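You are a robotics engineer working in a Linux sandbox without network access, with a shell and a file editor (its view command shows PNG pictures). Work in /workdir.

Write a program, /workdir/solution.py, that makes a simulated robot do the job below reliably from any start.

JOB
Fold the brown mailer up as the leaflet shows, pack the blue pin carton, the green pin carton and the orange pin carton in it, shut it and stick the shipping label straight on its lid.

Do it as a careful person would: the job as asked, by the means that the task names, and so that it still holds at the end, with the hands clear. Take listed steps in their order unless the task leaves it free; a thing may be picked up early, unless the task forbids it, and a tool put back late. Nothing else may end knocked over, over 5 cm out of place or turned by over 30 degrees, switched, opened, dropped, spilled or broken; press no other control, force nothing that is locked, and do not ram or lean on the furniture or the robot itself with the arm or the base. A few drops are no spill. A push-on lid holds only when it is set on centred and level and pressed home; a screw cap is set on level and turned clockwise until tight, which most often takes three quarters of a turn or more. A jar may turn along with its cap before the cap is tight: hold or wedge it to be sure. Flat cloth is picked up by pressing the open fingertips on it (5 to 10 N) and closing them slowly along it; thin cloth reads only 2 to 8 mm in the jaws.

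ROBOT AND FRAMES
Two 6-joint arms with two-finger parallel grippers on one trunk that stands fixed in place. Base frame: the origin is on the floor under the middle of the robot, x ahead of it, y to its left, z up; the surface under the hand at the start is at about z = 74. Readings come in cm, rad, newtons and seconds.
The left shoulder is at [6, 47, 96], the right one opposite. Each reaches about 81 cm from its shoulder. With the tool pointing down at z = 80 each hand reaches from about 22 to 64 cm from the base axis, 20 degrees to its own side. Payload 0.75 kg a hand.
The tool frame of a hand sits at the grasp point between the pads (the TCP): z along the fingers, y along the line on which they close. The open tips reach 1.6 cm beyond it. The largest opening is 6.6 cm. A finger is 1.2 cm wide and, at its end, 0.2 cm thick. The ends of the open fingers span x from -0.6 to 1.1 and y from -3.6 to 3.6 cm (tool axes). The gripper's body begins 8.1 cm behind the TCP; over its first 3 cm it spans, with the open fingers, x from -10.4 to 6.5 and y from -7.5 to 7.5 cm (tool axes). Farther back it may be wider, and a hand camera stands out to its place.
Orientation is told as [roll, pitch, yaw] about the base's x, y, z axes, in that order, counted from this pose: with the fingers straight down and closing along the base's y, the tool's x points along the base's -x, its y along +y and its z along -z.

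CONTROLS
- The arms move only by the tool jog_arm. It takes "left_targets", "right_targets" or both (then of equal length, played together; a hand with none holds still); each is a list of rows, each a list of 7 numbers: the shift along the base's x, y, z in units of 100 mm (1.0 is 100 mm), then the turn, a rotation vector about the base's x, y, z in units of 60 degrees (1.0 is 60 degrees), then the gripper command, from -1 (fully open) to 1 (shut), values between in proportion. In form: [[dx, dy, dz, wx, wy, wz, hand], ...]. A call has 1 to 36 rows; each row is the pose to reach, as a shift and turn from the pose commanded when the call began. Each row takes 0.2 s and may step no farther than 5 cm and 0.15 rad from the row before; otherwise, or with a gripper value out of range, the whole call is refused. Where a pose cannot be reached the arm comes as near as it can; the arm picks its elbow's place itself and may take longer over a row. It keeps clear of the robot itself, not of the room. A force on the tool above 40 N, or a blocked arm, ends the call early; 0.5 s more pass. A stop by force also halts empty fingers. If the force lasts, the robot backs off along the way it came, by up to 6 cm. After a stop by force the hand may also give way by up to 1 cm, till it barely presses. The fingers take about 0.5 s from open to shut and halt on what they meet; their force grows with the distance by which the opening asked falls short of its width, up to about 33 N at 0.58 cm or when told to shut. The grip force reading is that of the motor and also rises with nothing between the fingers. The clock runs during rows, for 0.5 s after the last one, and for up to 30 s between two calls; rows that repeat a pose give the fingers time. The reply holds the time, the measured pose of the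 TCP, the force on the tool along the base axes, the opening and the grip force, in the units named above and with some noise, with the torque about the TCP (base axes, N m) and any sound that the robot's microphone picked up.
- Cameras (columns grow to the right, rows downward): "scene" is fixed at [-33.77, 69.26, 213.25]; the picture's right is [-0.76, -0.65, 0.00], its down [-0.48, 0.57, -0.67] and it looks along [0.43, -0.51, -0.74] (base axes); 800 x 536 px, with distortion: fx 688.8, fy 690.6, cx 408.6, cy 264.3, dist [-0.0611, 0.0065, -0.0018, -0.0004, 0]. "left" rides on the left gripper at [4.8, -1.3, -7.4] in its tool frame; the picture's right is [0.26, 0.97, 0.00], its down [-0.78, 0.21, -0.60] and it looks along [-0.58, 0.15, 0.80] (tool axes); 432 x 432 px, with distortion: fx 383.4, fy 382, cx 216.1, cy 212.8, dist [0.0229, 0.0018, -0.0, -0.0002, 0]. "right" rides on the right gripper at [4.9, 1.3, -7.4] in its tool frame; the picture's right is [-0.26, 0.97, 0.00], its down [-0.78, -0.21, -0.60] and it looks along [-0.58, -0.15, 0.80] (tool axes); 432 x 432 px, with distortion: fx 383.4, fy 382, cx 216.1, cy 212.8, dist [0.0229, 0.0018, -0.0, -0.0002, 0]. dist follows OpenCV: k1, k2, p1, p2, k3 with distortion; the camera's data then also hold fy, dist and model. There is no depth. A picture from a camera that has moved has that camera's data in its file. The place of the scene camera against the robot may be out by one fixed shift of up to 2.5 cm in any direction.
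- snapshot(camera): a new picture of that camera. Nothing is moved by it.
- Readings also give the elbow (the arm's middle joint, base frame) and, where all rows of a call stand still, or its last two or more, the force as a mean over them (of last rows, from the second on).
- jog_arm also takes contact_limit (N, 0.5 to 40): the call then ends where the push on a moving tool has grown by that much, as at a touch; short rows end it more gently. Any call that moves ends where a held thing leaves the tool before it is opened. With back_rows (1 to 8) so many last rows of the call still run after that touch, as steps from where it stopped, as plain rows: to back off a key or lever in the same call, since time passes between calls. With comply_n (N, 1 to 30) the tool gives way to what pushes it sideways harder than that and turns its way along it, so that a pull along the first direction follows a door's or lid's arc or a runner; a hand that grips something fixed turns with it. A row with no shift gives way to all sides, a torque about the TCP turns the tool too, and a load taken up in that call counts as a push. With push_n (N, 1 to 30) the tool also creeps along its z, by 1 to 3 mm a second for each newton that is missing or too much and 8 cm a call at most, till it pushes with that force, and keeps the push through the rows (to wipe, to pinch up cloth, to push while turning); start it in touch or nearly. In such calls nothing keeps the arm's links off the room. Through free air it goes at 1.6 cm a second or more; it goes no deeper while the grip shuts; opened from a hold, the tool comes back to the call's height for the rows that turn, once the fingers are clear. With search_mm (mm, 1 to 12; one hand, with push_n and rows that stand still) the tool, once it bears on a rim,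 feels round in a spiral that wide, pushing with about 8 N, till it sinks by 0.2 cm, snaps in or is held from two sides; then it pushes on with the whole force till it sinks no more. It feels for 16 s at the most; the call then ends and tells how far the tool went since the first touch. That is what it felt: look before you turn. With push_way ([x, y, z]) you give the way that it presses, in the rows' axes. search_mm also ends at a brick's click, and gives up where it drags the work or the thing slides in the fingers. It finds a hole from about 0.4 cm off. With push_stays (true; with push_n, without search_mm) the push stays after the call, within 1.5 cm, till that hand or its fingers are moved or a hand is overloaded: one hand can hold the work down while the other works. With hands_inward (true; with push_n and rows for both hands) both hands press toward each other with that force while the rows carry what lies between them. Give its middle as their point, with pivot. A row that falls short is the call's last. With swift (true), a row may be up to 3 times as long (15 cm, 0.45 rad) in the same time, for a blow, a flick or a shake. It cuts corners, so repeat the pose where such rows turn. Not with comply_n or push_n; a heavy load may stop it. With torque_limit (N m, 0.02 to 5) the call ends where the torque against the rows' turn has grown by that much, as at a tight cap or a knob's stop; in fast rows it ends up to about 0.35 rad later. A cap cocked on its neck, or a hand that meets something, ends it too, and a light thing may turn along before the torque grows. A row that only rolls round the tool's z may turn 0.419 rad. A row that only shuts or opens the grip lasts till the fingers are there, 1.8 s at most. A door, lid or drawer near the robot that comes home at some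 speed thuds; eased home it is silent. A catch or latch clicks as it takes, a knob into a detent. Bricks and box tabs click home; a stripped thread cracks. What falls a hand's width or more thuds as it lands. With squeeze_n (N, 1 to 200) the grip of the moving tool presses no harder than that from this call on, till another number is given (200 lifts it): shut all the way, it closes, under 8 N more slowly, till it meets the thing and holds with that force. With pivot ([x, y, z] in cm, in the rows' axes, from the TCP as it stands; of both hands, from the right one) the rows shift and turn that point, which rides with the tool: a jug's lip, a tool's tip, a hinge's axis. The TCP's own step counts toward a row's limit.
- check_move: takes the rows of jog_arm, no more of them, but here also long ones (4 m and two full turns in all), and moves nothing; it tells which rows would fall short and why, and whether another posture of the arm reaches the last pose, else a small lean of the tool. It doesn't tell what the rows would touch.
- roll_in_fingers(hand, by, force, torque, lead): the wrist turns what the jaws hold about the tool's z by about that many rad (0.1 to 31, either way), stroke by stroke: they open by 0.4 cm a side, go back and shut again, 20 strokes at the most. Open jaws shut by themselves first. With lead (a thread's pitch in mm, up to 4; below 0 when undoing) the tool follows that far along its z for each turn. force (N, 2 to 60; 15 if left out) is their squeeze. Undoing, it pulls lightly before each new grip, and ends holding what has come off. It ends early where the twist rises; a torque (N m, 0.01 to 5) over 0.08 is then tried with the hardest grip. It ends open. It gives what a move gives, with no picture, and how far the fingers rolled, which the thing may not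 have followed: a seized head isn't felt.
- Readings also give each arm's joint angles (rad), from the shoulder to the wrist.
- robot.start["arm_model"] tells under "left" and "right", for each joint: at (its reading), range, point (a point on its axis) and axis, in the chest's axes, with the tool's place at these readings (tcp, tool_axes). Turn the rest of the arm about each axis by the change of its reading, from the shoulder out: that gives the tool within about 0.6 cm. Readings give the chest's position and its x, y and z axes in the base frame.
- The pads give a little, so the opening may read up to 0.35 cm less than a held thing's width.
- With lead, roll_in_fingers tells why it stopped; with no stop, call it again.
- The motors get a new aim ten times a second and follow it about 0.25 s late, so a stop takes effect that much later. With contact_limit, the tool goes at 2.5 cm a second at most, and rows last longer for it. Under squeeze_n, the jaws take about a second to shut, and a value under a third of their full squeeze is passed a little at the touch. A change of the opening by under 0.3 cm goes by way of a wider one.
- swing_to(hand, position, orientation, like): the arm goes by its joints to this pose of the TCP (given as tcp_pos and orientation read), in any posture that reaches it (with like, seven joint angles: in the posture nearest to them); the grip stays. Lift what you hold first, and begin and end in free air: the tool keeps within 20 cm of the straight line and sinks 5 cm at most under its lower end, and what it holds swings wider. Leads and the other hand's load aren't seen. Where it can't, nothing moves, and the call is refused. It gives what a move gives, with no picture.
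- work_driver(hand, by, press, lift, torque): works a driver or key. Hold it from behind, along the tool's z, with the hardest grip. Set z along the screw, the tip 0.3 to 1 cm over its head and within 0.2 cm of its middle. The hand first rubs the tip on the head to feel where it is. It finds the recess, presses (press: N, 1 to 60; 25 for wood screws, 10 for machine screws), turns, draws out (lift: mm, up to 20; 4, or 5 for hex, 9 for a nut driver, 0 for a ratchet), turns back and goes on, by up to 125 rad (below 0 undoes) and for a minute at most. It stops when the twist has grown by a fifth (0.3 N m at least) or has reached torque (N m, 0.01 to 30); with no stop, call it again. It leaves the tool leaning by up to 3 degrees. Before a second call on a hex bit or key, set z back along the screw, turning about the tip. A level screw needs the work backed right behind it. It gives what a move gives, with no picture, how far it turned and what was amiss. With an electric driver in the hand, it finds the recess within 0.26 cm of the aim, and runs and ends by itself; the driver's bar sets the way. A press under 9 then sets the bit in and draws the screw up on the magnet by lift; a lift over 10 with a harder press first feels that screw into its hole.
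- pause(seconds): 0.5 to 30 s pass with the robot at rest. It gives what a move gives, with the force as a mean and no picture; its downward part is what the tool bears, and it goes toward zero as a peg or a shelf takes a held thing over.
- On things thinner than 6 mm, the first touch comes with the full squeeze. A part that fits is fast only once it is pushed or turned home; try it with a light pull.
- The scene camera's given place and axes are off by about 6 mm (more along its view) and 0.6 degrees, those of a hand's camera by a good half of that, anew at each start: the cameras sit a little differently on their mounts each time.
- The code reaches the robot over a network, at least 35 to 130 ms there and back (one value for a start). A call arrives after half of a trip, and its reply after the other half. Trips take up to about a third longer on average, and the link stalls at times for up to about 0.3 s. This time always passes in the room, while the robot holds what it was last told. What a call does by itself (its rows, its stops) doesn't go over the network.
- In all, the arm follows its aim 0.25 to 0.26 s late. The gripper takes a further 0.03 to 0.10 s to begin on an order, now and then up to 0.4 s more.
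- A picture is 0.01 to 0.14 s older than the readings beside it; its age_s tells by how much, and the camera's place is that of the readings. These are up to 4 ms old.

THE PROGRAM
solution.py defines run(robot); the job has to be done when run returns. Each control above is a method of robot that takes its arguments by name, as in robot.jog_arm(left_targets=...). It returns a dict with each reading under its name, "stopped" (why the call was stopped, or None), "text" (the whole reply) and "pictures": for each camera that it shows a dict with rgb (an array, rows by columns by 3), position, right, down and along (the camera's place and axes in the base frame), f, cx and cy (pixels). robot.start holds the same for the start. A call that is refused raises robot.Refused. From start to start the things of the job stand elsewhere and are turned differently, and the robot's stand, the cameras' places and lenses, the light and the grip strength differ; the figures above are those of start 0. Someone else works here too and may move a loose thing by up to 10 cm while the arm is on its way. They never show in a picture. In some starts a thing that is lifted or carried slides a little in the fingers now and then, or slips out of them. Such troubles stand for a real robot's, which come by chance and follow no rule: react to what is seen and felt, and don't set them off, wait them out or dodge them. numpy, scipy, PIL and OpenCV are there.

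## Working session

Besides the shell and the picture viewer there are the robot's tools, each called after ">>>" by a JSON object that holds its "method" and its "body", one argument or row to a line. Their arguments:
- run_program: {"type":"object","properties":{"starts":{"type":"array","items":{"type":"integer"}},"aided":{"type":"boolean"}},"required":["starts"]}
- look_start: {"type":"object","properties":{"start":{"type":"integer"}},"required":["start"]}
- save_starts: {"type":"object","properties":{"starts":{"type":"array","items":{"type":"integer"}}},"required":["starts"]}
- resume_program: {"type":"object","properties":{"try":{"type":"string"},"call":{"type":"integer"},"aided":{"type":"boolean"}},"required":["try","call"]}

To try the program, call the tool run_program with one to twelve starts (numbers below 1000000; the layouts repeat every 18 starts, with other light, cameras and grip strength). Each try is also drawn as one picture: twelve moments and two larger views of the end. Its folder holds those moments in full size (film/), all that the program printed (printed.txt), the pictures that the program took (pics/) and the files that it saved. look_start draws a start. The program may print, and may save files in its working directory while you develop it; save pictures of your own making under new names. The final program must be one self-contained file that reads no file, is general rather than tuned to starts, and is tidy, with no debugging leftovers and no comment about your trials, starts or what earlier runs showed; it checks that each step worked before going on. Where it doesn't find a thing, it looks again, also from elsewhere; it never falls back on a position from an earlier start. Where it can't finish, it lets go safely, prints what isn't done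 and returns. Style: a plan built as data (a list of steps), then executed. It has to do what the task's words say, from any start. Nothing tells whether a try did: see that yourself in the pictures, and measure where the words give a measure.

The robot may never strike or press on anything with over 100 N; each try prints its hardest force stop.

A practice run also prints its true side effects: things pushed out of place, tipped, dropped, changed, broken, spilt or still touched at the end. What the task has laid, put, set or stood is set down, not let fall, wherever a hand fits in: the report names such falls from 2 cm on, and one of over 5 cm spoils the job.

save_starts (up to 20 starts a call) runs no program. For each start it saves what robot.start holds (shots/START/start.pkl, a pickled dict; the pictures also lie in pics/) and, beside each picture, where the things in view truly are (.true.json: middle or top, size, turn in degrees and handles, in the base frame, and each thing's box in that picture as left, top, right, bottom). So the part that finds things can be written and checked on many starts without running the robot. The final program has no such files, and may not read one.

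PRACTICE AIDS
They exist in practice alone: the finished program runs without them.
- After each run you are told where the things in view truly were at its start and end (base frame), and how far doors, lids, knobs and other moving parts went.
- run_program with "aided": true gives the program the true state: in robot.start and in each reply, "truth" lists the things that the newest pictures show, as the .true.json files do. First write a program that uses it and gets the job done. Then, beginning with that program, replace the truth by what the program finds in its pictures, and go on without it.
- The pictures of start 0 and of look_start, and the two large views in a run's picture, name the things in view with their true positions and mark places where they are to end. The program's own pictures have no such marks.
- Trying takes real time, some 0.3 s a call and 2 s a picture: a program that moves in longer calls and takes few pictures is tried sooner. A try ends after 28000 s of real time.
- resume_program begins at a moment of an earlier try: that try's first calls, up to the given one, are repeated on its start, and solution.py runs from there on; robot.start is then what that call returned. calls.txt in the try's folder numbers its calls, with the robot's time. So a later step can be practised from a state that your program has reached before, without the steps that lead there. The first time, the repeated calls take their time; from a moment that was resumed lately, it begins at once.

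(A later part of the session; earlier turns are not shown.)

>>> {"method": "run_program", "body": {
  "starts": [0,1,5,7,10,13,14,16],
  "aided": true
}}

```text
start 0: the program ran to its end; ended at 720 s after 423 calls; force stops 0; side effects: none; picture: runs/086_start0/film.png
truly, at the start (base frame, cm): brown mailer middle [32.5, -18.5, 74.1], turned -100.0 degrees; blue pin carton middle [54.3, 12.3, 74.8], turned 23.0 degrees; brown mailer inside top [32.9, -18.6, 74.3], turned -100.0 degrees; green pin carton middle [39.7, 23.6, 74.8], turned -7.0 degrees; orange pin carton middle [59.0, 23.6, 74.8], turned -173.0 degrees; shipping label middle [36.9, -55.5, 81.5], turned -114.0 degrees; brown mailer left inner wall middle [36.5, 3.6, 74.1], turned to 0.0 degrees (shut 90.0, open 0.0); brown mailer left wall top middle [35.8, -0.3, 74.1], turned to 0.0 degrees (shut 90.0, open 0.0); brown mailer left outer wall middle [35.1, -4.2, 74.1], turned to -0.0 degrees (shut 90.0, open 0.0); brown mailer left front ear middle [25.8, -4.1, 74.1], turned to -0.0 degrees (shut 90.0, open 0.0); brown mailer left back ear middle [43.8, -7.3, 74.1], turned to 0.0 degrees (shut 90.0, open 0.0); brown mailer right outer wall middle [29.9, -32.8, 74.1], turned to -0.0 degrees (shut 90.0, open 0.0); brown mailer right back ear middle [39.2, -32.9, 74.1], turned to 0.0 degrees (shut 90.0, open 0.0); brown mailer back wall middle [41.7, -20.2, 74.1], turned to -0.0 degrees (shut 90.0, open 0.0); brown mailer right wall top middle [29.2, -36.7, 74.1], turned to 0.0 degrees (shut 90.0, open 0.0); brown mailer right front ear middle [21.2, -29.7, 74.1], turned to -0.0 degrees (shut 90.0, open 0.0)
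truly, at the end (base frame, cm): brown mailer middle [26.8, 6.5, 74.1], turned -85.0 degrees; shipping label middle [36.9, -55.5, 81.5], turned -114.0 degrees; brown mailer left wall top middle [25.9, 17.0, 81.5], turned to 86.5 degrees (shut 90.0, open 0.0); brown mailer left lid wing middle [25.7, 16.0, 79.9], turned to 94.4 degrees (shut 90.0, open 0.0); brown mailer left outer wall middle [25.9, 17.4, 77.8], turned to 89.6 degrees (shut 90.0, open 0.0); brown mailer left inner wall middle [25.9, 16.6, 77.9], turned to 92.9 degrees (shut 90.0, open 0.0); brown mailer left front ear middle [22.4, 16.7, 77.9], turned to 89.7 degrees (shut 90.0, open 0.0); brown mailer lid middle [27.0, 6.6, 82.6], turned to 77.7 degrees (shut 90.0, open 0.0); brown mailer right wall top middle [27.7, -3.9, 81.5], turned to 86.9 degrees (shut 90.0, open 0.0); brown mailer right outer wall middle [27.8, -4.3, 77.8], turned to 89.6 degrees (shut 90.0, open 0.0); brown mailer back wall middle [32.4, 7.0, 77.8], turned to 90.4 degrees (shut 90.0, open 0.0); brown mailer right front ear middle [24.2, -4.2, 77.9], turned to 89.7 degrees (shut 90.0, open 0.0); brown mailer tuck flap middle [21.4, 6.1, 80.4], turned to 97.1 degrees (shut 90.0, open 0.0); brown mailer front wall middle [20.8, 6.0, 77.8], turned to 83.5 degrees (shut 90.0, open 0.0); label feeder middle [39.2, -56.6, 77.7], turned -114.0 degrees
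truly, parts that move: brown mailer left inner wall turns from 90 (shut) to 0 (open) degrees: 0 at the start, -0.1 to 138.1 on the way, 92.9 at the end; brown mailer left wall top turns from 90 (shut) to 0 (open) degrees: 0 at the start, -3.6 to 91.7 on the way, 86.5 at the end; brown mailer left outer wall turns from 90 (shut) to 0 (open) degrees: -0 at the start, -0.2 to 90.4 on the way, 89.6 at the end; brown mailer left front ear turns from 90 (shut) to 0 (open) degrees: -0 at the start, -0 to 155.9 on the way, 89.7 at the end; brown mailer left back ear turns from 90 (shut) to 0 (open) degrees: 0 at the start, -62.6 to 164.8 on the way, 89.5 at the end; brown mailer right outer wall turns from 90 (shut) to 0 (open) degrees: -0 at the start, -2.3 to 90.4 on the way, 89.6 at the end; brown mailer right back ear turns from 90 (shut) to 0 (open) degrees: 0 at the start, -62.6 to 159.8 on the way, 89.5 at the end; brown mailer back wall turns from 90 (shut) to 0 (open) degrees: -0 at the start, -0 to 158.4 on the way, 90.4 at the end

start 1: the program ran to its end; ended at 608 s after 374 calls; force stops 0; side effects: none; picture: runs/086_start1/film.png
truly, at the start (base frame, cm): brown mailer middle [33.9, -4.5, 74.1], turned -116.0 degrees; blue pin carton middle [53.7, 19.5, 74.8], turned -32.0 degrees; brown mailer inside top [34.2, -4.7, 74.3], turned -116.0 degrees; green pin carton middle [44.9, 31.0, 74.8], turned -2.0 degrees; orange pin carton middle [33.7, 45.5, 74.8], turned -48.0 degrees; shipping label middle [36.4, -45.0, 81.5], turned -81.0 degrees; brown mailer right outer wall middle [27.4, -17.5, 74.1], turned to -0.0 degrees (shut 90.0, open 0.0); brown mailer right back ear middle [36.3, -20.2, 74.1], turned to 0.0 degrees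 (shut 90.0, open 0.0); brown mailer back wall middle [42.2, -8.7, 74.1], turned to -0.0 degrees (shut 90.0, open 0.0); brown mailer right wall top middle [25.6, -21.1, 74.1], turned to 0.0 degrees (shut 90.0, open 0.0); brown mailer right front ear middle [19.9, -12.1, 74.1], turned to -0.0 degrees (shut 90.0, open 0.0); brown mailer left inner wall middle [43.8, 15.6, 74.1], turned to 0.0 degrees (shut 90.0, open 0.0); brown mailer front wall middle [25.5, -0.4, 74.1], turned to -0.0 degrees (shut 90.0, open 0.0); brown mailer left front ear middle [31.4, 11.2, 74.1], turned to -0.0 degrees (shut 90.0, open 0.0); brown mailer right inner wall middle [23.9, -24.6, 74.1], turned to 0.0 degrees (shut 90.0, open 0.0); brown mailer left wall top middle [42.1, 12.0, 74.1], turned to 0.0 degrees (shut 90.0, open 0.0)
truly, at the end (base frame, cm): brown mailer middle [41.7, -2.8, 74.1], turned -91.0 degrees; blue pin carton middle [55.5, 44.6, 74.8], turned -29.0 degrees; brown mailer inside top [42.1, -2.8, 74.3], turned -91.0 degrees; green pin carton middle [49.2, 36.5, 74.8], turned 1.0 degrees; orange pin carton middle [33.7, 45.5, 74.8], turned -48.0 degrees; shipping label middle [36.4, -45.0, 81.5], turned -81.0 degrees; brown mailer right wall top middle [41.6, -13.3, 81.5], turned to 78.8 degrees (shut 90.0, open 0.0); brown mailer right lid wing middle [47.3, -15.3, 86.9], turned to 0.1 degrees (shut 90.0, open 0.0); brown mailer right front ear middle [38.1, -13.2, 77.9], turned to 89.5 degrees (shut 90.0, open 0.0); brown mailer right outer wall middle [41.6, -13.6, 77.8], turned to 89.7 degrees (shut 90.0, open 0.0); brown mailer right inner wall middle [41.6, -12.9, 78.0], turned to 100.5 degrees (shut 90.0, open 0.0); brown mailer left lid wing middle [47.6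, 9.6, 86.9], turned to 0.1 degrees (shut 90.0, open 0.0); brown mailer left wall top middle [41.8, 7.8, 81.5], turned to 87.7 degrees (shut 90.0, open 0.0); brown mailer right back ear middle [44.7, -13.3, 77.7], turned to 89.5 degrees (shut 90.0, open 0.0); brown mailer left front ear middle [38.3, 7.8, 77.9], turned to 89.8 degrees (shut 90.0, open 0.0); brown mailer left outer wall middle [41.8, 8.1, 77.8], turned to 89.6 degrees (shut 90.0, open 0.0)
truly, parts that move: brown mailer right outer wall turns from 90 (shut) to 0 (open) degrees: -0 at the start, -2.2 to 90.4 on the way, 89.7 at the end; brown mailer right back ear turns from 90 (shut) to 0 (open) degrees: 0 at the start, -67.3 to 157.3 on the way, 89.5 at the end; brown mailer back wall turns from 90 (shut) to 0 (open) degrees: -0 at the start, -0 to 159.9 on the way, 89.9 at the end; brown mailer right wall top turns from 90 (shut) to 0 (open) degrees: 0 at the start, -3.8 to 94.2 on the way, 78.8 at the end; brown mailer right front ear turns from 90 (shut) to 0 (open) degrees: -0 at the start, -0 to 158.1 on the way, 89.5 at the end; brown mailer left inner wall turns from 90 (shut) to 0 (open) degrees: 0 at the start, -0.2 to 136.5 on the way, 91.7 at the end; brown mailer front wall turns from 90 (shut) to 0 (open) degrees: -0 at the start, -0 to 100.7 on the way, 83.6 at the end; brown mailer left front ear turns from 90 (shut) to 0 (open) degrees: -0 at the start, -0 to 156.6 on the way, 89.8 at the end

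start 5: the program ran to its end; ended at 176 s after 162 calls; force stops 1, the hardest at 40 N; side effects: none; picture: runs/086_start5/film.png
truly, at the start (base frame, cm): brown mailer middle [30.0, -4.6, 74.1], turned -74.0 degrees; blue pin carton middle [40.6, 30.5, 74.8], turned -8.0 degrees; brown mailer inside top [30.4, -4.5, 74.3], turned -74.0 degrees; green pin carton middle [33.8, 37.0, 74.8], turned 3.0 degrees; orange pin carton middle [42.5, 49.4, 74.8], turned -54.0 degrees; shipping label middle [45.7, -34.4, 81.5], turned -85.0 degrees; brown mailer front wall middle [21.1, -7.1, 74.1], turned to -0.0 degrees (shut 90.0, open 0.0); brown mailer back wall middle [39.0, -2.1, 74.1], turned to -0.0 degrees (shut 90.0, open 0.0); brown mailer left lid wing middle [44.4, 12.3, 74.1], turned to 0.0 degrees (shut 90.0, open 0.0); brown mailer right outer wall middle [33.9, -18.6, 74.1], turned to -0.0 degrees (shut 90.0, open 0.0); brown mailer right front ear middle [24.7, -19.6, 74.1], turned to -0.0 degrees (shut 90.0, open 0.0); brown mailer left outer wall middle [26.1, 9.4, 74.1], turned to -0.0 degrees (shut 90.0, open 0.0); brown mailer right back ear middle [42.3, -14.7, 74.1], turned to 0.0 degrees (shut 90.0, open 0.0); brown mailer right wall top middle [35.0, -22.4, 74.1], turned to 0.0 degrees (shut 90.0, open 0.0); brown mailer left back ear middle [35.3, 10.4, 74.1], turned to 0.0 degrees (shut 90.0, open 0.0); brown mailer left wall top middle [25.0, 13.2, 74.1], turned to 0.0 degrees (shut 90.0, open 0.0)
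truly, at the end (base frame, cm): brown mailer middle [31.4, 12.6, 74.2], turned -91.0 degrees; blue pin carton middle [56.1, 46.5, 74.8], turned -30.0 degrees; brown mailer inside top [31.8, 12.5, 74.3], turned -91.0 degrees; green pin carton middle [32.6, 41.7, 74.8], turned -1.0 degrees; orange pin carton middle [42.5, 49.4, 74.8], turned -54.0 degrees; shipping label middle [45.7, -34.4, 81.5], turned -85.0 degrees; brown mailer left outer wall middle [31.7, 27.1, 74.2], turned to 0.2 degrees (shut 90.0, open 0.0); brown mailer left wall top middle [31.8, 31.0, 74.2], turned to 0.8 degrees (shut 90.0, open 0.0); brown mailer left front ear middle [22.5, 25.8, 74.2], turned to 1.0 degrees (shut 90.0, open 0.0); brown mailer left inner wall middle [31.9, 35.0, 74.3], turned to 0.9 degrees (shut 90.0, open 0.0); brown mailer left back ear middle [40.9, 25.3, 74.2], turned to 1.1 degrees (shut 90.0, open 0.0); brown mailer right inner wall middle [30.8, -9.7, 75.1], turned to 8.1 degrees (shut 90.0, open 0.0); brown mailer front wall middle [22.1, 12.8, 74.2], turned to 0.1 degrees (shut 90.0, open 0.0); brown mailer back wall middle [40.7, 12.3, 74.2], turned to -0.0 degrees (shut 90.0, open 0.0); label feeder middle [48.3, -34.2, 77.7], turned -85.0 degrees; brown mailer left lid wing middle [50.1, 24.5, 74.2], turned to 1.4 degrees (shut 90.0, open 0.0)
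truly, parts that move: brown mailer front wall turns from 90 (shut) to 0 (open) degrees: -0 at the start, -0 to 0.1 on the way, 0.1 at the end; brown mailer back wall turns from 90 (shut) to 0 (open) degrees: -0 at the start, -0 to -0 on the way, -0 at the end; brown mailer left lid wing turns from 90 (shut) to 0 (open) degrees: 0 at the start, 0 to 1.4 on the way, 1.4 at the end; brown mailer right outer wall turns from 90 (shut) to 0 (open) degrees: -0 at the start, -0 to 14.1 on the way, 0.1 at the end; brown mailer right front ear turns from 90 (shut) to 0 (open) degrees: -0 at the start, -0 to 0.2 on the way, 0.2 at the end; brown mailer left outer wall turns from 90 (shut) to 0 (open) degrees: -0 at the start, -0 to 9.6 on the way, 0.2 at the end; brown mailer right back ear turns from 90 (shut) to 0 (open) degrees: 0 at the start, 0 to 0.2 on the way, 0.2 at the end; brown mailer right wall top turns from 90 (shut) to 0 (open) degrees: 0 at the start, 0 to 21.1 on the way, 5.8 at the end

start 7: the program ran to its end; ended at 722 s after 393 calls; force stops 0; side effects: none; picture: runs/086_start7/film.png
truly, at the start (base frame, cm): brown mailer middle [34.5, -1.0, 74.1], turned -88.0 degrees; blue pin carton middle [51.0, 28.6, 74.8], turned -180.0 degrees; brown mailer inside top [34.9, -1.0, 74.3], turned -88.0 degrees; green pin carton middle [52.8, 21.8, 74.8], turned -9.0 degrees; orange pin carton middle [55.2, 35.8, 74.8], turned -17.0 degrees; shipping label middle [43.1, -52.7, 81.5], turned -108.0 degrees; brown mailer right outer wall middle [35.1, -15.5, 74.1], turned to -0.0 degrees (shut 90.0, open 0.0); brown mailer left inner wall middle [33.7, 21.4, 74.1], turned to 0.0 degrees (shut 90.0, open 0.0); brown mailer right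 front ear middle [25.8, -14.4, 74.1], turned to -0.0 degrees (shut 90.0, open 0.0); brown mailer left wall top middle [33.8, 17.5, 74.1], turned to 0.0 degrees (shut 90.0, open 0.0); brown mailer right wall top middle [35.2, -19.5, 74.1], turned to 0.0 degrees (shut 90.0, open 0.0); brown mailer front wall middle [25.2, -1.4, 74.1], turned to -0.0 degrees (shut 90.0, open 0.0); brown mailer right back ear middle [44.2, -13.7, 74.1], turned to 0.0 degrees (shut 90.0, open 0.0); brown mailer left outer wall middle [34.0, 13.5, 74.1], turned to -0.0 degrees (shut 90.0, open 0.0); brown mailer back wall middle [43.8, -0.7, 74.1], turned to -0.0 degrees (shut 90.0, open 0.0); brown mailer left back ear middle [43.2, 12.3, 74.1], turned to 0.0 degrees (shut 90.0, open 0.0)
truly, at the end (base frame, cm): shipping label middle [38.0, 2.0, 81.4], turned -89.0 degrees; brown mailer left wall top middle [37.7, 12.5, 81.5], turned to 78.3 degrees (shut 90.0, open 0.0); brown mailer left front ear middle [34.2, 12.5, 78.0], turned to 89.8 degrees (shut 90.0, open 0.0); brown mailer left outer wall middle [37.8, 12.9, 77.8], turned to 89.7 degrees (shut 90.0, open 0.0); brown mailer left inner wall middle [37.7, 12.2, 78.0], turned to 101.0 degrees (shut 90.0, open 0.0); brown mailer left lid wing middle [38.0, 11.5, 78.5], turned to 94.3 degrees (shut 90.0, open 0.0); brown mailer right wall top middle [37.7, -8.5, 81.5], turned to 78.6 degrees (shut 90.0, open 0.0); brown mailer right front ear middle [34.1, -8.5, 78.0], turned to 89.8 degrees (shut 90.0, open 0.0); brown mailer right outer wall middle [37.7, -8.8, 77.8], turned to 89.7 degrees (shut 90.0, open 0.0); brown mailer right inner wall middle [37.7, -8.1, 78.0], turned to 100.8 degrees (shut 90.0, open 0.0); brown mailer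 lid middle [37.8, 2.0, 81.2], turned to 92.0 degrees (shut 90.0, open 0.0); brown mailer front wall middle [31.6, 2.1, 77.7], turned to 82.7 degrees (shut 90.0, open 0.0); brown mailer tuck flap middle [32.3, 2.1, 77.7], turned to 87.5 degrees (shut 90.0, open 0.0); brown mailer back wall middle [43.3, 2.0, 77.8], turned to 90.4 degrees (shut 90.0, open 0.0); label feeder middle [45.6, -53.5, 77.7], turned -108.0 degrees
truly, parts that move: brown mailer right outer wall turns from 90 (shut) to 0 (open) degrees: -0 at the start, -2.9 to 90.5 on the way, 89.7 at the end; brown mailer left inner wall turns from 90 (shut) to 0 (open) degrees: 0 at the start, 0 to 133.2 on the way, 101 at the end; brown mailer right front ear turns from 90 (shut) to 0 (open) degrees: -0 at the start, -0 to 157.8 on the way, 89.8 at the end; brown mailer left wall top turns from 90 (shut) to 0 (open) degrees: 0 at the start, -3.9 to 88.3 on the way, 78.3 at the end; brown mailer right wall top turns from 90 (shut) to 0 (open) degrees: 0 at the start, -3.6 to 80.8 on the way, 78.6 at the end; brown mailer front wall turns from 90 (shut) to 0 (open) degrees: -0 at the start, -0.4 to 99.9 on the way, 82.7 at the end; brown mailer right back ear turns from 90 (shut) to 0 (open) degrees: 0 at the start, -70.7 to 155.6 on the way, 89.5 at the end; brown mailer left outer wall turns from 90 (shut) to 0 (open) degrees: -0 at the start, -0.1 to 90.4 on the way, 89.7 at the end

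start 10: the program ran to its end; ended at 657 s after 378 calls; force stops 1, the hardest at 40 N; side effects: none; picture: runs/086_start10/film.png
truly, at the start (base frame, cm): brown mailer middle [34.1, -7.0, 74.1], turned -72.0 degrees; blue pin carton middle [54.7, 21.0, 74.8], turned -43.0 degrees; brown mailer inside top [34.4, -6.8, 74.3], turned -72.0 degrees; green pin carton middle [33.3, 28.4, 74.8], turned 25.0 degrees; orange pin carton middle [40.0, 44.4, 74.8], turned 114.0 degrees; shipping label middle [35.6, -43.1, 81.5], turned -113.0 degrees; brown mailer front wall middle [25.2, -9.8, 74.1], turned to -0.0 degrees (shut 90.0, open 0.0); brown mailer back wall middle [42.9, -4.1, 74.1], turned to -0.0 degrees (shut 90.0, open 0.0); brown mailer right outer wall middle [38.5, -20.8, 74.1], turned to -0.0 degrees (shut 90.0, open 0.0); brown mailer left inner wall middle [27.2, 14.4, 74.1], turned to 0.0 degrees (shut 90.0, open 0.0); brown mailer right front ear middle [29.3, -22.2, 74.1], turned to -0.0 degrees (shut 90.0, open 0.0); brown mailer right back ear middle [46.7, -16.6, 74.1], turned to 0.0 degrees (shut 90.0, open 0.0); brown mailer left wall top middle [28.4, 10.6, 74.1], turned to 0.0 degrees (shut 90.0, open 0.0); brown mailer left back ear middle [38.8, 8.2, 74.1], turned to 0.0 degrees (shut 90.0, open 0.0); brown mailer right wall top middle [39.7, -24.6, 74.1], turned to 0.0 degrees (shut 90.0, open 0.0); brown mailer left outer wall middle [29.6, 6.8, 74.1], turned to -0.0 degrees (shut 90.0, open 0.0)
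truly, at the end (base frame, cm): brown mailer middle [38.7, 1.2, 74.1], turned -93.0 degrees; shipping label middle [39.2, 1.2, 81.4], turned -93.0 degrees; brown mailer left wall top middle [39.3, 11.7, 81.5], turned to 79.2 degrees (shut 90.0, open 0.0); brown mailer left front ear middle [35.7, 11.9, 78.0], turned to 89.8 degrees (shut 90.0, open 0.0); brown mailer right wall top middle [38.1, -9.3, 81.5], turned to 79.3 degrees (shut 90.0, open 0.0); brown mailer left outer wall middle [39.4, 12.1, 77.8], turned to 89.7 degrees (shut 90.0, open 0.0); brown mailer left inner wall middle [39.3, 11.4, 78.0], turned to 100.1 degrees (shut 90.0, open 0.0); brown mailer left lid wing middle [40.1, 10.7, 78.5], turned to 93.6 degrees (shut 90.0, open 0.0); brown mailer right front ear middle [34.5, -9.0, 78.0], turned to 89.8 degrees (shut 90.0, open 0.0); brown mailer right outer wall middle [38.1, -9.6, 77.8], turned to 89.7 degrees (shut 90.0, open 0.0); brown mailer right inner wall middle [38.1, -8.9, 78.0], turned to 100.1 degrees (shut 90.0, open 0.0); brown mailer left back ear middle [42.7, 11.5, 77.8], turned to 89.5 degrees (shut 90.0, open 0.0); brown mailer right back ear middle [41.5, -9.5, 77.8], turned to 89.5 degrees (shut 90.0, open 0.0); label feeder middle [38.0, -44.0, 77.7], turned -114.0 degrees; brown mailer lid middle [39.4, 1.2, 81.2], turned to 96.7 degrees (shut 90.0, open 0.0); brown mailer front wall middle [32.6, 1.6, 77.7], turned to 82.7 degrees (shut 90.0, open 0.0)
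truly, parts that move: brown mailer front wall turns from 90 (shut) to 0 (open) degrees: -0 at the start, -0 to 100.8 on the way, 82.7 at the end; brown mailer back wall turns from 90 (shut) to 0 (open) degrees: -0 at the start, -0 to 157.5 on the way, 85.7 at the end; brown mailer right outer wall turns from 90 (shut) to 0 (open) degrees: -0 at the start, -1.3 to 90.4 on the way, 89.7 at the end; brown mailer left inner wall turns from 90 (shut) to 0 (open) degrees: 0 at the start, 0 to 136.6 on the way, 100.1 at the end; brown mailer right front ear turns from 90 (shut) to 0 (open) degrees: -0 at the start, -0 to 157.8 on the way, 89.8 at the end; brown mailer right back ear turns from 90 (shut) to 0 (open) degrees: 0 at the start, -59.1 to 160.1 on the way, 89.5 at the end; brown mailer left wall top turns from 90 (shut) to 0 (open) degrees: 0 at the start, -3.5 to 93.8 on the way, 79.2 at the end; brown mailer left back ear turns from 90 (shut) to 0 (open) degrees: 0 at the start, -59.1 to 169.9 on the way, 89.5 at the end

start 13: the program ran to its end; ended at 622 s after 329 calls; force stops 0; side effects: none; picture: runs/086_start13/film.png
truly, at the start (base frame, cm): brown mailer middle [28.0, 8.6, 74.1], turned -82.0 degrees; blue pin carton middle [50.4, 32.8, 74.8], turned -150.0 degrees; brown mailer inside top [28.4, 8.7, 74.3], turned -82.0 degrees; green pin carton middle [27.0, 43.8, 74.8], turned 9.0 degrees; orange pin carton middle [49.8, 48.2, 74.8], turned -15.0 degrees; shipping label middle [32.5, -36.3, 81.5], turned -60.0 degrees; brown mailer right outer wall middle [30.1, -5.7, 74.1], turned to -0.0 degrees (shut 90.0, open 0.0); brown mailer right wall top middle [30.7, -9.7, 74.1], turned to 0.0 degrees (shut 90.0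, open 0.0); brown mailer right front ear middle [20.8, -5.6, 74.1], turned to -0.0 degrees (shut 90.0, open 0.0); brown mailer right back ear middle [39.0, -3.0, 74.1], turned to 0.0 degrees (shut 90.0, open 0.0); brown mailer front wall middle [18.9, 7.3, 74.1], turned to -0.0 degrees (shut 90.0, open 0.0); brown mailer right inner wall middle [31.2, -13.6, 74.1], turned to 0.0 degrees (shut 90.0, open 0.0); brown mailer back wall middle [37.3, 9.9, 74.1], turned to -0.0 degrees (shut 90.0, open 0.0); brown mailer left lid wing middle [44.5, 23.5, 74.1], turned to 0.0 degrees (shut 90.0, open 0.0); brown mailer right lid wing middle [48.0, -1.1, 74.1], turned to 0.0 degrees (shut 90.0, open 0.0); brown mailer left back ear middle [35.3, 22.8, 74.1], turned to 0.0 degrees (shut 90.0, open 0.0)
truly, at the end (base frame, cm): shipping label middle [39.1, 1.6, 81.4], turned -89.0 degrees; label feeder middle [34.8, -35.0, 77.7], turned -60.0 degrees; brown mailer left wall top middle [38.6, 12.0, 81.5], turned to 82.0 degrees (shut 90.0, open 0.0); brown mailer left front ear middle [35.0, 12.0, 77.9], turned to 89.9 degrees (shut 90.0, open 0.0); brown mailer right wall top middle [38.9, -9.0, 81.5], turned to 82.4 degrees (shut 90.0, open 0.0); brown mailer left outer wall middle [38.6, 12.4, 77.8], turned to 89.7 degrees (shut 90.0, open 0.0); brown mailer left inner wall middle [38.6, 11.7, 78.0], turned to 97.4 degrees (shut 90.0, open 0.0); brown mailer left lid wing middle [38.8, 11.1, 78.5], turned to 92.9 degrees (shut 90.0, open 0.0); brown mailer right front ear middle [35.3, -9.0, 77.9], turned to 89.9 degrees (shut 90.0, open 0.0); brown mailer right outer wall middle [38.9, -9.3, 77.8], turned to 89.7 degrees (shut 90.0, open 0.0); brown mailer right inner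 wall middle [38.9, -8.6, 77.9], turned to 97.0 degrees (shut 90.0, open 0.0); brown mailer lid middle [38.8, 1.5, 81.2], turned to 91.4 degrees (shut 90.0, open 0.0); brown mailer front wall middle [32.7, 1.4, 77.7], turned to 83.0 degrees (shut 90.0, open 0.0); brown mailer tuck flap middle [33.4, 1.4, 77.7], turned to 88.1 degrees (shut 90.0, open 0.0); brown mailer back wall middle [44.3, 1.6, 77.8], turned to 91.0 degrees (shut 90.0, open 0.0)
truly, parts that move: brown mailer right outer wall turns from 90 (shut) to 0 (open) degrees: -0 at the start, -1.2 to 90.4 on the way, 89.7 at the end; brown mailer right wall top turns from 90 (shut) to 0 (open) degrees: 0 at the start, -3.4 to 92 on the way, 82.4 at the end; brown mailer right front ear turns from 90 (shut) to 0 (open) degrees: -0 at the start, -0 to 156.5 on the way, 89.9 at the end; brown mailer right back ear turns from 90 (shut) to 0 (open) degrees: 0 at the start, -56.3 to 165.7 on the way, 89.5 at the end; brown mailer front wall turns from 90 (shut) to 0 (open) degrees: -0 at the start, -0.4 to 99.9 on the way, 83 at the end; brown mailer right inner wall turns from 90 (shut) to 0 (open) degrees: 0 at the start, 0 to 132.4 on the way, 97 at the end; brown mailer back wall turns from 90 (shut) to 0 (open) degrees: -0 at the start, -0 to 156.3 on the way, 91 at the end; brown mailer left lid wing turns from 90 (shut) to 0 (open) degrees: 0 at the start, -6.5 to 172 on the way, 92.9 at the end

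start 14: the program ran to its end; ended at 644 s after 369 calls; force stops 0; side effects: none; picture: runs/086_start14/film.png
truly, at the start (base frame, cm): brown mailer middle [31.5, -7.7, 74.1], turned -93.0 degrees; blue pin carton middle [52.9, 21.5, 74.8], turned 41.0 degrees; brown mailer inside top [31.9, -7.7, 74.3], turned -93.0 degrees; green pin carton middle [35.3, 27.9, 74.8], turned 5.0 degrees; orange pin carton middle [33.8, 42.5, 74.8], turned -49.0 degrees; shipping label middle [54.0, -44.8, 81.5], turned -108.0 degrees; brown mailer back wall middle [40.8, -8.1, 74.1], turned to -0.0 degrees (shut 90.0, open 0.0); brown mailer right outer wall middle [30.7, -22.1, 74.1], turned to -0.0 degrees (shut 90.0, open 0.0); brown mailer right back ear middle [39.9, -21.1, 74.1], turned to 0.0 degrees (shut 90.0, open 0.0); brown mailer front wall middle [22.2, -7.2, 74.1], turned to -0.0 degrees (shut 90.0, open 0.0); brown mailer left inner wall middle [32.6, 14.7, 74.1], turned to 0.0 degrees (shut 90.0, open 0.0); brown mailer right wall top middle [30.5, -26.1, 74.1], turned to 0.0 degrees (shut 90.0, open 0.0); brown mailer right front ear middle [21.6, -20.2, 74.1], turned to -0.0 degrees (shut 90.0, open 0.0); brown mailer left wall top middle [32.4, 10.8, 74.1], turned to 0.0 degrees (shut 90.0, open 0.0); brown mailer left outer wall middle [32.2, 6.8, 74.1], turned to -0.0 degrees (shut 90.0, open 0.0); brown mailer right inner wall middle [30.3, -30.0, 74.1], turned to 0.0 degrees (shut 90.0, open 0.0)
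truly, at the end (base frame, cm): shipping label middle [39.1, 2.0, 81.4], turned -90.0 degrees; brown mailer left wall top middle [39.3, 12.9, 81.5], turned to 79.9 degrees (shut 90.0, open 0.0); brown mailer left front ear middle [35.7, 12.9, 78.0], turned to 89.9 degrees (shut 90.0, open 0.0); brown mailer left outer wall middle [39.3, 13.2, 77.8], turned to 89.7 degrees (shut 90.0, open 0.0); brown mailer left lid wing middle [39.5, 11.9, 78.5], turned to 92.7 degrees (shut 90.0, open 0.0); brown mailer left inner wall middle [39.3, 12.5, 78.0], turned to 99.4 degrees (shut 90.0, open 0.0); brown mailer right wall top middle [39.0, -8.2, 81.5], turned to 79.9 degrees (shut 90.0, open 0.0); brown mailer right front ear middle [35.4, -8.1, 78.0], turned to 89.9 degrees (shut 90.0, open 0.0); brown mailer right outer wall middle [39.0, -8.5, 77.8], turned to 89.7 degrees (shut 90.0, open 0.0); brown mailer right inner wall middle [39.0, -7.8, 78.0], turned to 99.5 degrees (shut 90.0, open 0.0); brown mailer lid middle [39.1, 2.3, 81.2], turned to 91.4 degrees (shut 90.0, open 0.0); brown mailer front wall middle [33.0, 2.4, 77.7], turned to 82.7 degrees (shut 90.0, open 0.0); brown mailer tuck flap middle [33.7, 2.4, 77.7], turned to 88.1 degrees (shut 90.0, open 0.0); brown mailer back wall middle [44.7, 2.3, 77.8], turned to 91.0 degrees (shut 90.0, open 0.0); label feeder middle [56.5, -45.6, 77.7], turned -108.0 degrees
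truly, parts that move: brown mailer back wall turns from 90 (shut) to 0 (open) degrees: -0 at the start, -0 to 156.5 on the way, 91 at the end; brown mailer right outer wall turns from 90 (shut) to 0 (open) degrees: -0 at the start, -0.6 to 90.4 on the way, 89.7 at the end; brown mailer right back ear turns from 90 (shut) to 0 (open) degrees: 0 at the start, -56.3 to 159.8 on the way, 89.5 at the end; brown mailer front wall turns from 90 (shut) to 0 (open) degrees: -0 at the start, -0.2 to 102.5 on the way, 82.7 at the end; brown mailer left inner wall turns from 90 (shut) to 0 (open) degrees: 0 at the start, -0.4 to 135.1 on the way, 99.4 at the end; brown mailer right wall top turns from 90 (shut) to 0 (open) degrees: 0 at the start, -3.6 to 91.8 on the way, 79.9 at the end; brown mailer right front ear turns from 90 (shut) to 0 (open) degrees: -0 at the start, -0 to 155.4 on the way, 89.9 at the end; brown mailer left wall top turns from 90 (shut) to 0 (open) degrees: 0 at the start, -3.7 to 91.2 on the way, 79.9 at the end

start 16: the program ran to its end; ended at 624 s after 355 calls; force stops 0; side effects: none; picture: runs/086_start16/film.png
truly, at the start (base frame, cm): brown mailer middle [32.1, -2.0, 74.1], turned -96.0 degrees; blue pin carton middle [48.9, 25.5, 74.8], turned -17.0 degrees; brown mailer inside top [32.5, -2.0, 74.3], turned -96.0 degrees; green pin carton middle [46.5, 33.0, 74.8], turned 6.0 degrees; orange pin carton middle [60.3, 40.0, 74.8], turned 111.0 degrees; shipping label middle [48.9, -43.1, 81.5], turned -59.0 degrees; brown mailer left wall top middle [34.1, 16.4, 74.1], turned to 0.0 degrees (shut 90.0, open 0.0); brown mailer left outer wall middle [33.7, 12.4, 74.1], turned to -0.0 degrees (shut 90.0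, open 0.0); brown mailer left inner wall middle [34.5, 20.3, 74.1], turned to 0.0 degrees (shut 90.0, open 0.0); brown mailer left front ear middle [24.4, 11.9, 74.1], turned to -0.0 degrees (shut 90.0, open 0.0); brown mailer right outer wall middle [30.6, -16.4, 74.1], turned to -0.0 degrees (shut 90.0, open 0.0); brown mailer right front ear middle [21.6, -13.9, 74.1], turned to -0.0 degrees (shut 90.0, open 0.0); brown mailer front wall middle [22.9, -1.0, 74.1], turned to -0.0 degrees (shut 90.0, open 0.0); brown mailer left back ear middle [42.6, 10.0, 74.1], turned to 0.0 degrees (shut 90.0, open 0.0); brown mailer right wall top middle [30.1, -20.4, 74.1], turned to 0.0 degrees (shut 90.0, open 0.0); brown mailer right back ear middle [39.8, -15.9, 74.1], turned to 0.0 degrees (shut 90.0, open 0.0)
truly, at the end (base frame, cm): brown mailer middle [39.1, 2.4, 74.1], turned -92.0 degrees; shipping label middle [39.7, 2.1, 81.4], turned -91.0 degrees; brown mailer left wall top middle [39.5, 12.9, 81.5], turned to 81.6 degrees (shut 90.0, open 0.0); brown mailer left front ear middle [36.0, 13.0, 77.9], turned to 89.8 degrees (shut 90.0, open 0.0); brown mailer right wall top middle [38.7, -8.1, 81.5], turned to 81.4 degrees (shut 90.0, open 0.0); brown mailer left outer wall middle [39.6, 13.2, 77.8], turned to 89.7 degrees (shut 90.0, open 0.0); brown mailer left inner wall middle [39.5, 12.5, 78.0], turned to 97.8 degrees (shut 90.0, open 0.0); brown mailer left lid wing middle [40.2, 11.9, 78.5], turned to 93.0 degrees (shut 90.0, open 0.0); brown mailer right front ear middle [35.1, -8.0, 77.9], turned to 89.7 degrees (shut 90.0, open 0.0); brown mailer left back ear middle [42.8, 12.7, 77.8], turned to 89.5 degrees (shut 90.0, open 0.0); brown mailer right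 outer wall middle [38.6, -8.5, 77.8], turned to 89.7 degrees (shut 90.0, open 0.0); brown mailer right inner wall middle [38.7, -7.8, 78.0], turned to 98.0 degrees (shut 90.0, open 0.0); brown mailer right lid wing middle [39.4, -7.2, 78.5], turned to 92.5 degrees (shut 90.0, open 0.0); brown mailer lid middle [39.6, 2.3, 81.2], turned to 95.4 degrees (shut 90.0, open 0.0); brown mailer front wall middle [33.0, 2.6, 77.7], turned to 83.0 degrees (shut 90.0, open 0.0); brown mailer tuck flap middle [34.0, 2.6, 77.7], turned to 83.7 degrees (shut 90.0, open 0.0)
truly, parts that move: brown mailer left wall top turns from 90 (shut) to 0 (open) degrees: 0 at the start, -3.6 to 89.3 on the way, 81.6 at the end; brown mailer left outer wall turns from 90 (shut) to 0 (open) degrees: -0 at the start, -0.1 to 90.4 on the way, 89.7 at the end; brown mailer left inner wall turns from 90 (shut) to 0 (open) degrees: 0 at the start, -0.7 to 137.8 on the way, 97.8 at the end; brown mailer left front ear turns from 90 (shut) to 0 (open) degrees: -0 at the start, -0 to 155.6 on the way, 89.8 at the end; brown mailer right outer wall turns from 90 (shut) to 0 (open) degrees: -0 at the start, -2.1 to 90.4 on the way, 89.7 at the end; brown mailer right front ear turns from 90 (shut) to 0 (open) degrees: -0 at the start, -0 to 157.2 on the way, 89.7 at the end; brown mailer front wall turns from 90 (shut) to 0 (open) degrees: -0 at the start, -1 to 102.4 on the way, 83 at the end; brown mailer left back ear turns from 90 (shut) to 0 (open) degrees: 0 at the start, -61.2 to 164.6 on the way, 89.5 at the end
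```

```bash
cd /workdir/dev; for d in /workdir/runs/086_*; do echo "## ${d##*/}"; awk '/^==/{s=$2} !/^( \.|==|LOOK|BLOCK|HOVER|lane)/{ if ($0!~/click|left the tool/) print s": "substr($0,1,150)}' $d/out.txt | sed 's/; the commanded.*//' | awk '/OVERRIDE/{o=o" "$1$3$4$5; next} {print} END{print "  ov:"o}'; done
```

```text
## 086_start0
fold_wings: fold wings: the left wing crease stands at 25 degrees
fold_wings+: fold wings: the left wing crease stands at 27 degrees
fold_wings++:    ! 375 ["left hand out of reach, approached as far as the arm can: row 9 (row 9: the arm would meet the robot's body; short by 0.6 cm and 0.105 rad)
shut_lid: shut lid: row 29 steps farther than a row can; nothing moved
shut_lid: recover: row 1 steps farther than a row can; nothing moved
shut_lid+: shut lid: row 30 steps farther than a row can; nothing moved
shut_lid+: recover: row 1 steps farther than a row can; nothing moved
shut_lid++:    ! 398 ['left hand out of reach, approached as far as the arm can: row 28 (row 28: joint 6 at its end (1 is at the shoulder); short by 0.6 cm and 0.
shut_lid++: shut lid: the lid crease stands at 78 degrees
shut_lid+++: shut lid: the lid crease stands at 78 degrees
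shut_lid+++: GAVE UP
  ov: crease_back:rightbackear take_front:leftbackear fold_ear_right_front:front lock_side_right:front take_wall_right:rightfrontear shift_tray_42_-2_25:front fold_ear_left_front:front square_walls_left+:righttop square_walls_left+:lefttop pack_carton2:leftfrontear fold_wings:pose fold_wings+:pose fold_wings++:rightfrontear fold_wings++:pose shut_lid+:pose shut_lid++:pose shut_lid++:lid shut_lid++:tuck shut_lid+++:pose shut_lid+++:pose
## 086_start1
make_room: make room: the carton is not in the hand
squeeze_flaps: squeeze flaps: the left flap has not come up
lock_side_left+++: GAVE UP
  ov: crease_back:rightbackear lock_side_right:front shift_tray_42_-2_25:front square_walls_left+:lefttop square_walls_left++:righttop square_walls_left++:lefttop square_walls_left+++:lefttop
## 086_start10
make_room: make room: the carton is not in the hand
squeeze_flaps: squeeze flaps: the left flap has not come up
squeeze_flaps+:    ! 100 ['stopped in row 10 (right hand): the force on the tool passed its limit at 40 N (the readings are from after the stop)
squeeze_flaps+: squeeze flaps: the arms were stopped: stopped in row 10 (right hand): the force on the tool passed its limit at 40 N (the readings are from after the 
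  ov: crease_back:rightbackear lock_side_right:front shift_tray_42_-2_25:front fold_ear_left_front:front fold_tuck:rightfrontear stick_label:lid
## 086_start13
make_room: make room: the carton is not in the hand
  ov: crease_back:rightbackear take_wall_right:rightfrontear shift_tray_42_-2_25:front fold_ear_left_front:front square_walls_left:righttop start_wings:lefttop start_wings:rightbackear fold_wings:pose shut_lid:lid
## 086_start14
squeeze_flaps: squeeze flaps: the left flap has not come up
squeeze_flaps+: squeeze flaps: the left flap has not come up
  ov: crease_back:rightbackear take_front:leftbackear fold_ear_right_front:front take_wall_right:rightfrontear shift_tray_42_-2_25:front fold_ear_left_front:front pack_carton:leftfrontear pack_carton3:leftbackear fold_tuck:righttop start_wings:rightfrontear fold_wings:leftfrontear fold_wings:righttop
## 086_start16
squeeze_flaps: squeeze flaps: the left flap has not come up
  ov: crease_back:rightbackear take_front:leftbackear fold_ear_right_back:front take_wall_right:rightfrontear shift_tray_42_-2_25:front fold_ear_left_front:front square_walls_left:righttop lock_side_left:front lay_label:righttop
## 086_start5
squeeze_flaps: squeeze flaps: the left flap has not come up
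squeeze_flaps+:    ! 103 ['stopped in row 9 (left hand): the force on the tool passed its limit at 40 N (the readings are from after the stop)
squeeze_flaps+: squeeze flaps: the arms were stopped: stopped in row 9 (left hand): the force on the tool passed its limit at 40 N (the readings are from after the st
squeeze_flaps++: squeeze flaps: the left flap has not come up
squeeze_flaps+++: squeeze flaps: the left flap has not come up
squeeze_flaps+++: GAVE UP
  ov: squeeze_flaps+++:rightinner
## 086_start7
  ov: crease_back:rightbackear take_front:leftbackear take_wall_right:rightfrontear take_wall_right:front shift_tray_42_-2_25:front fold_ear_left_front:front square_walls_left:pose lock_side_left:leftfrontear pack_carton:front fold_tuck:righttop fold_wings:rightfrontear fold_wings:leftfrontear
```

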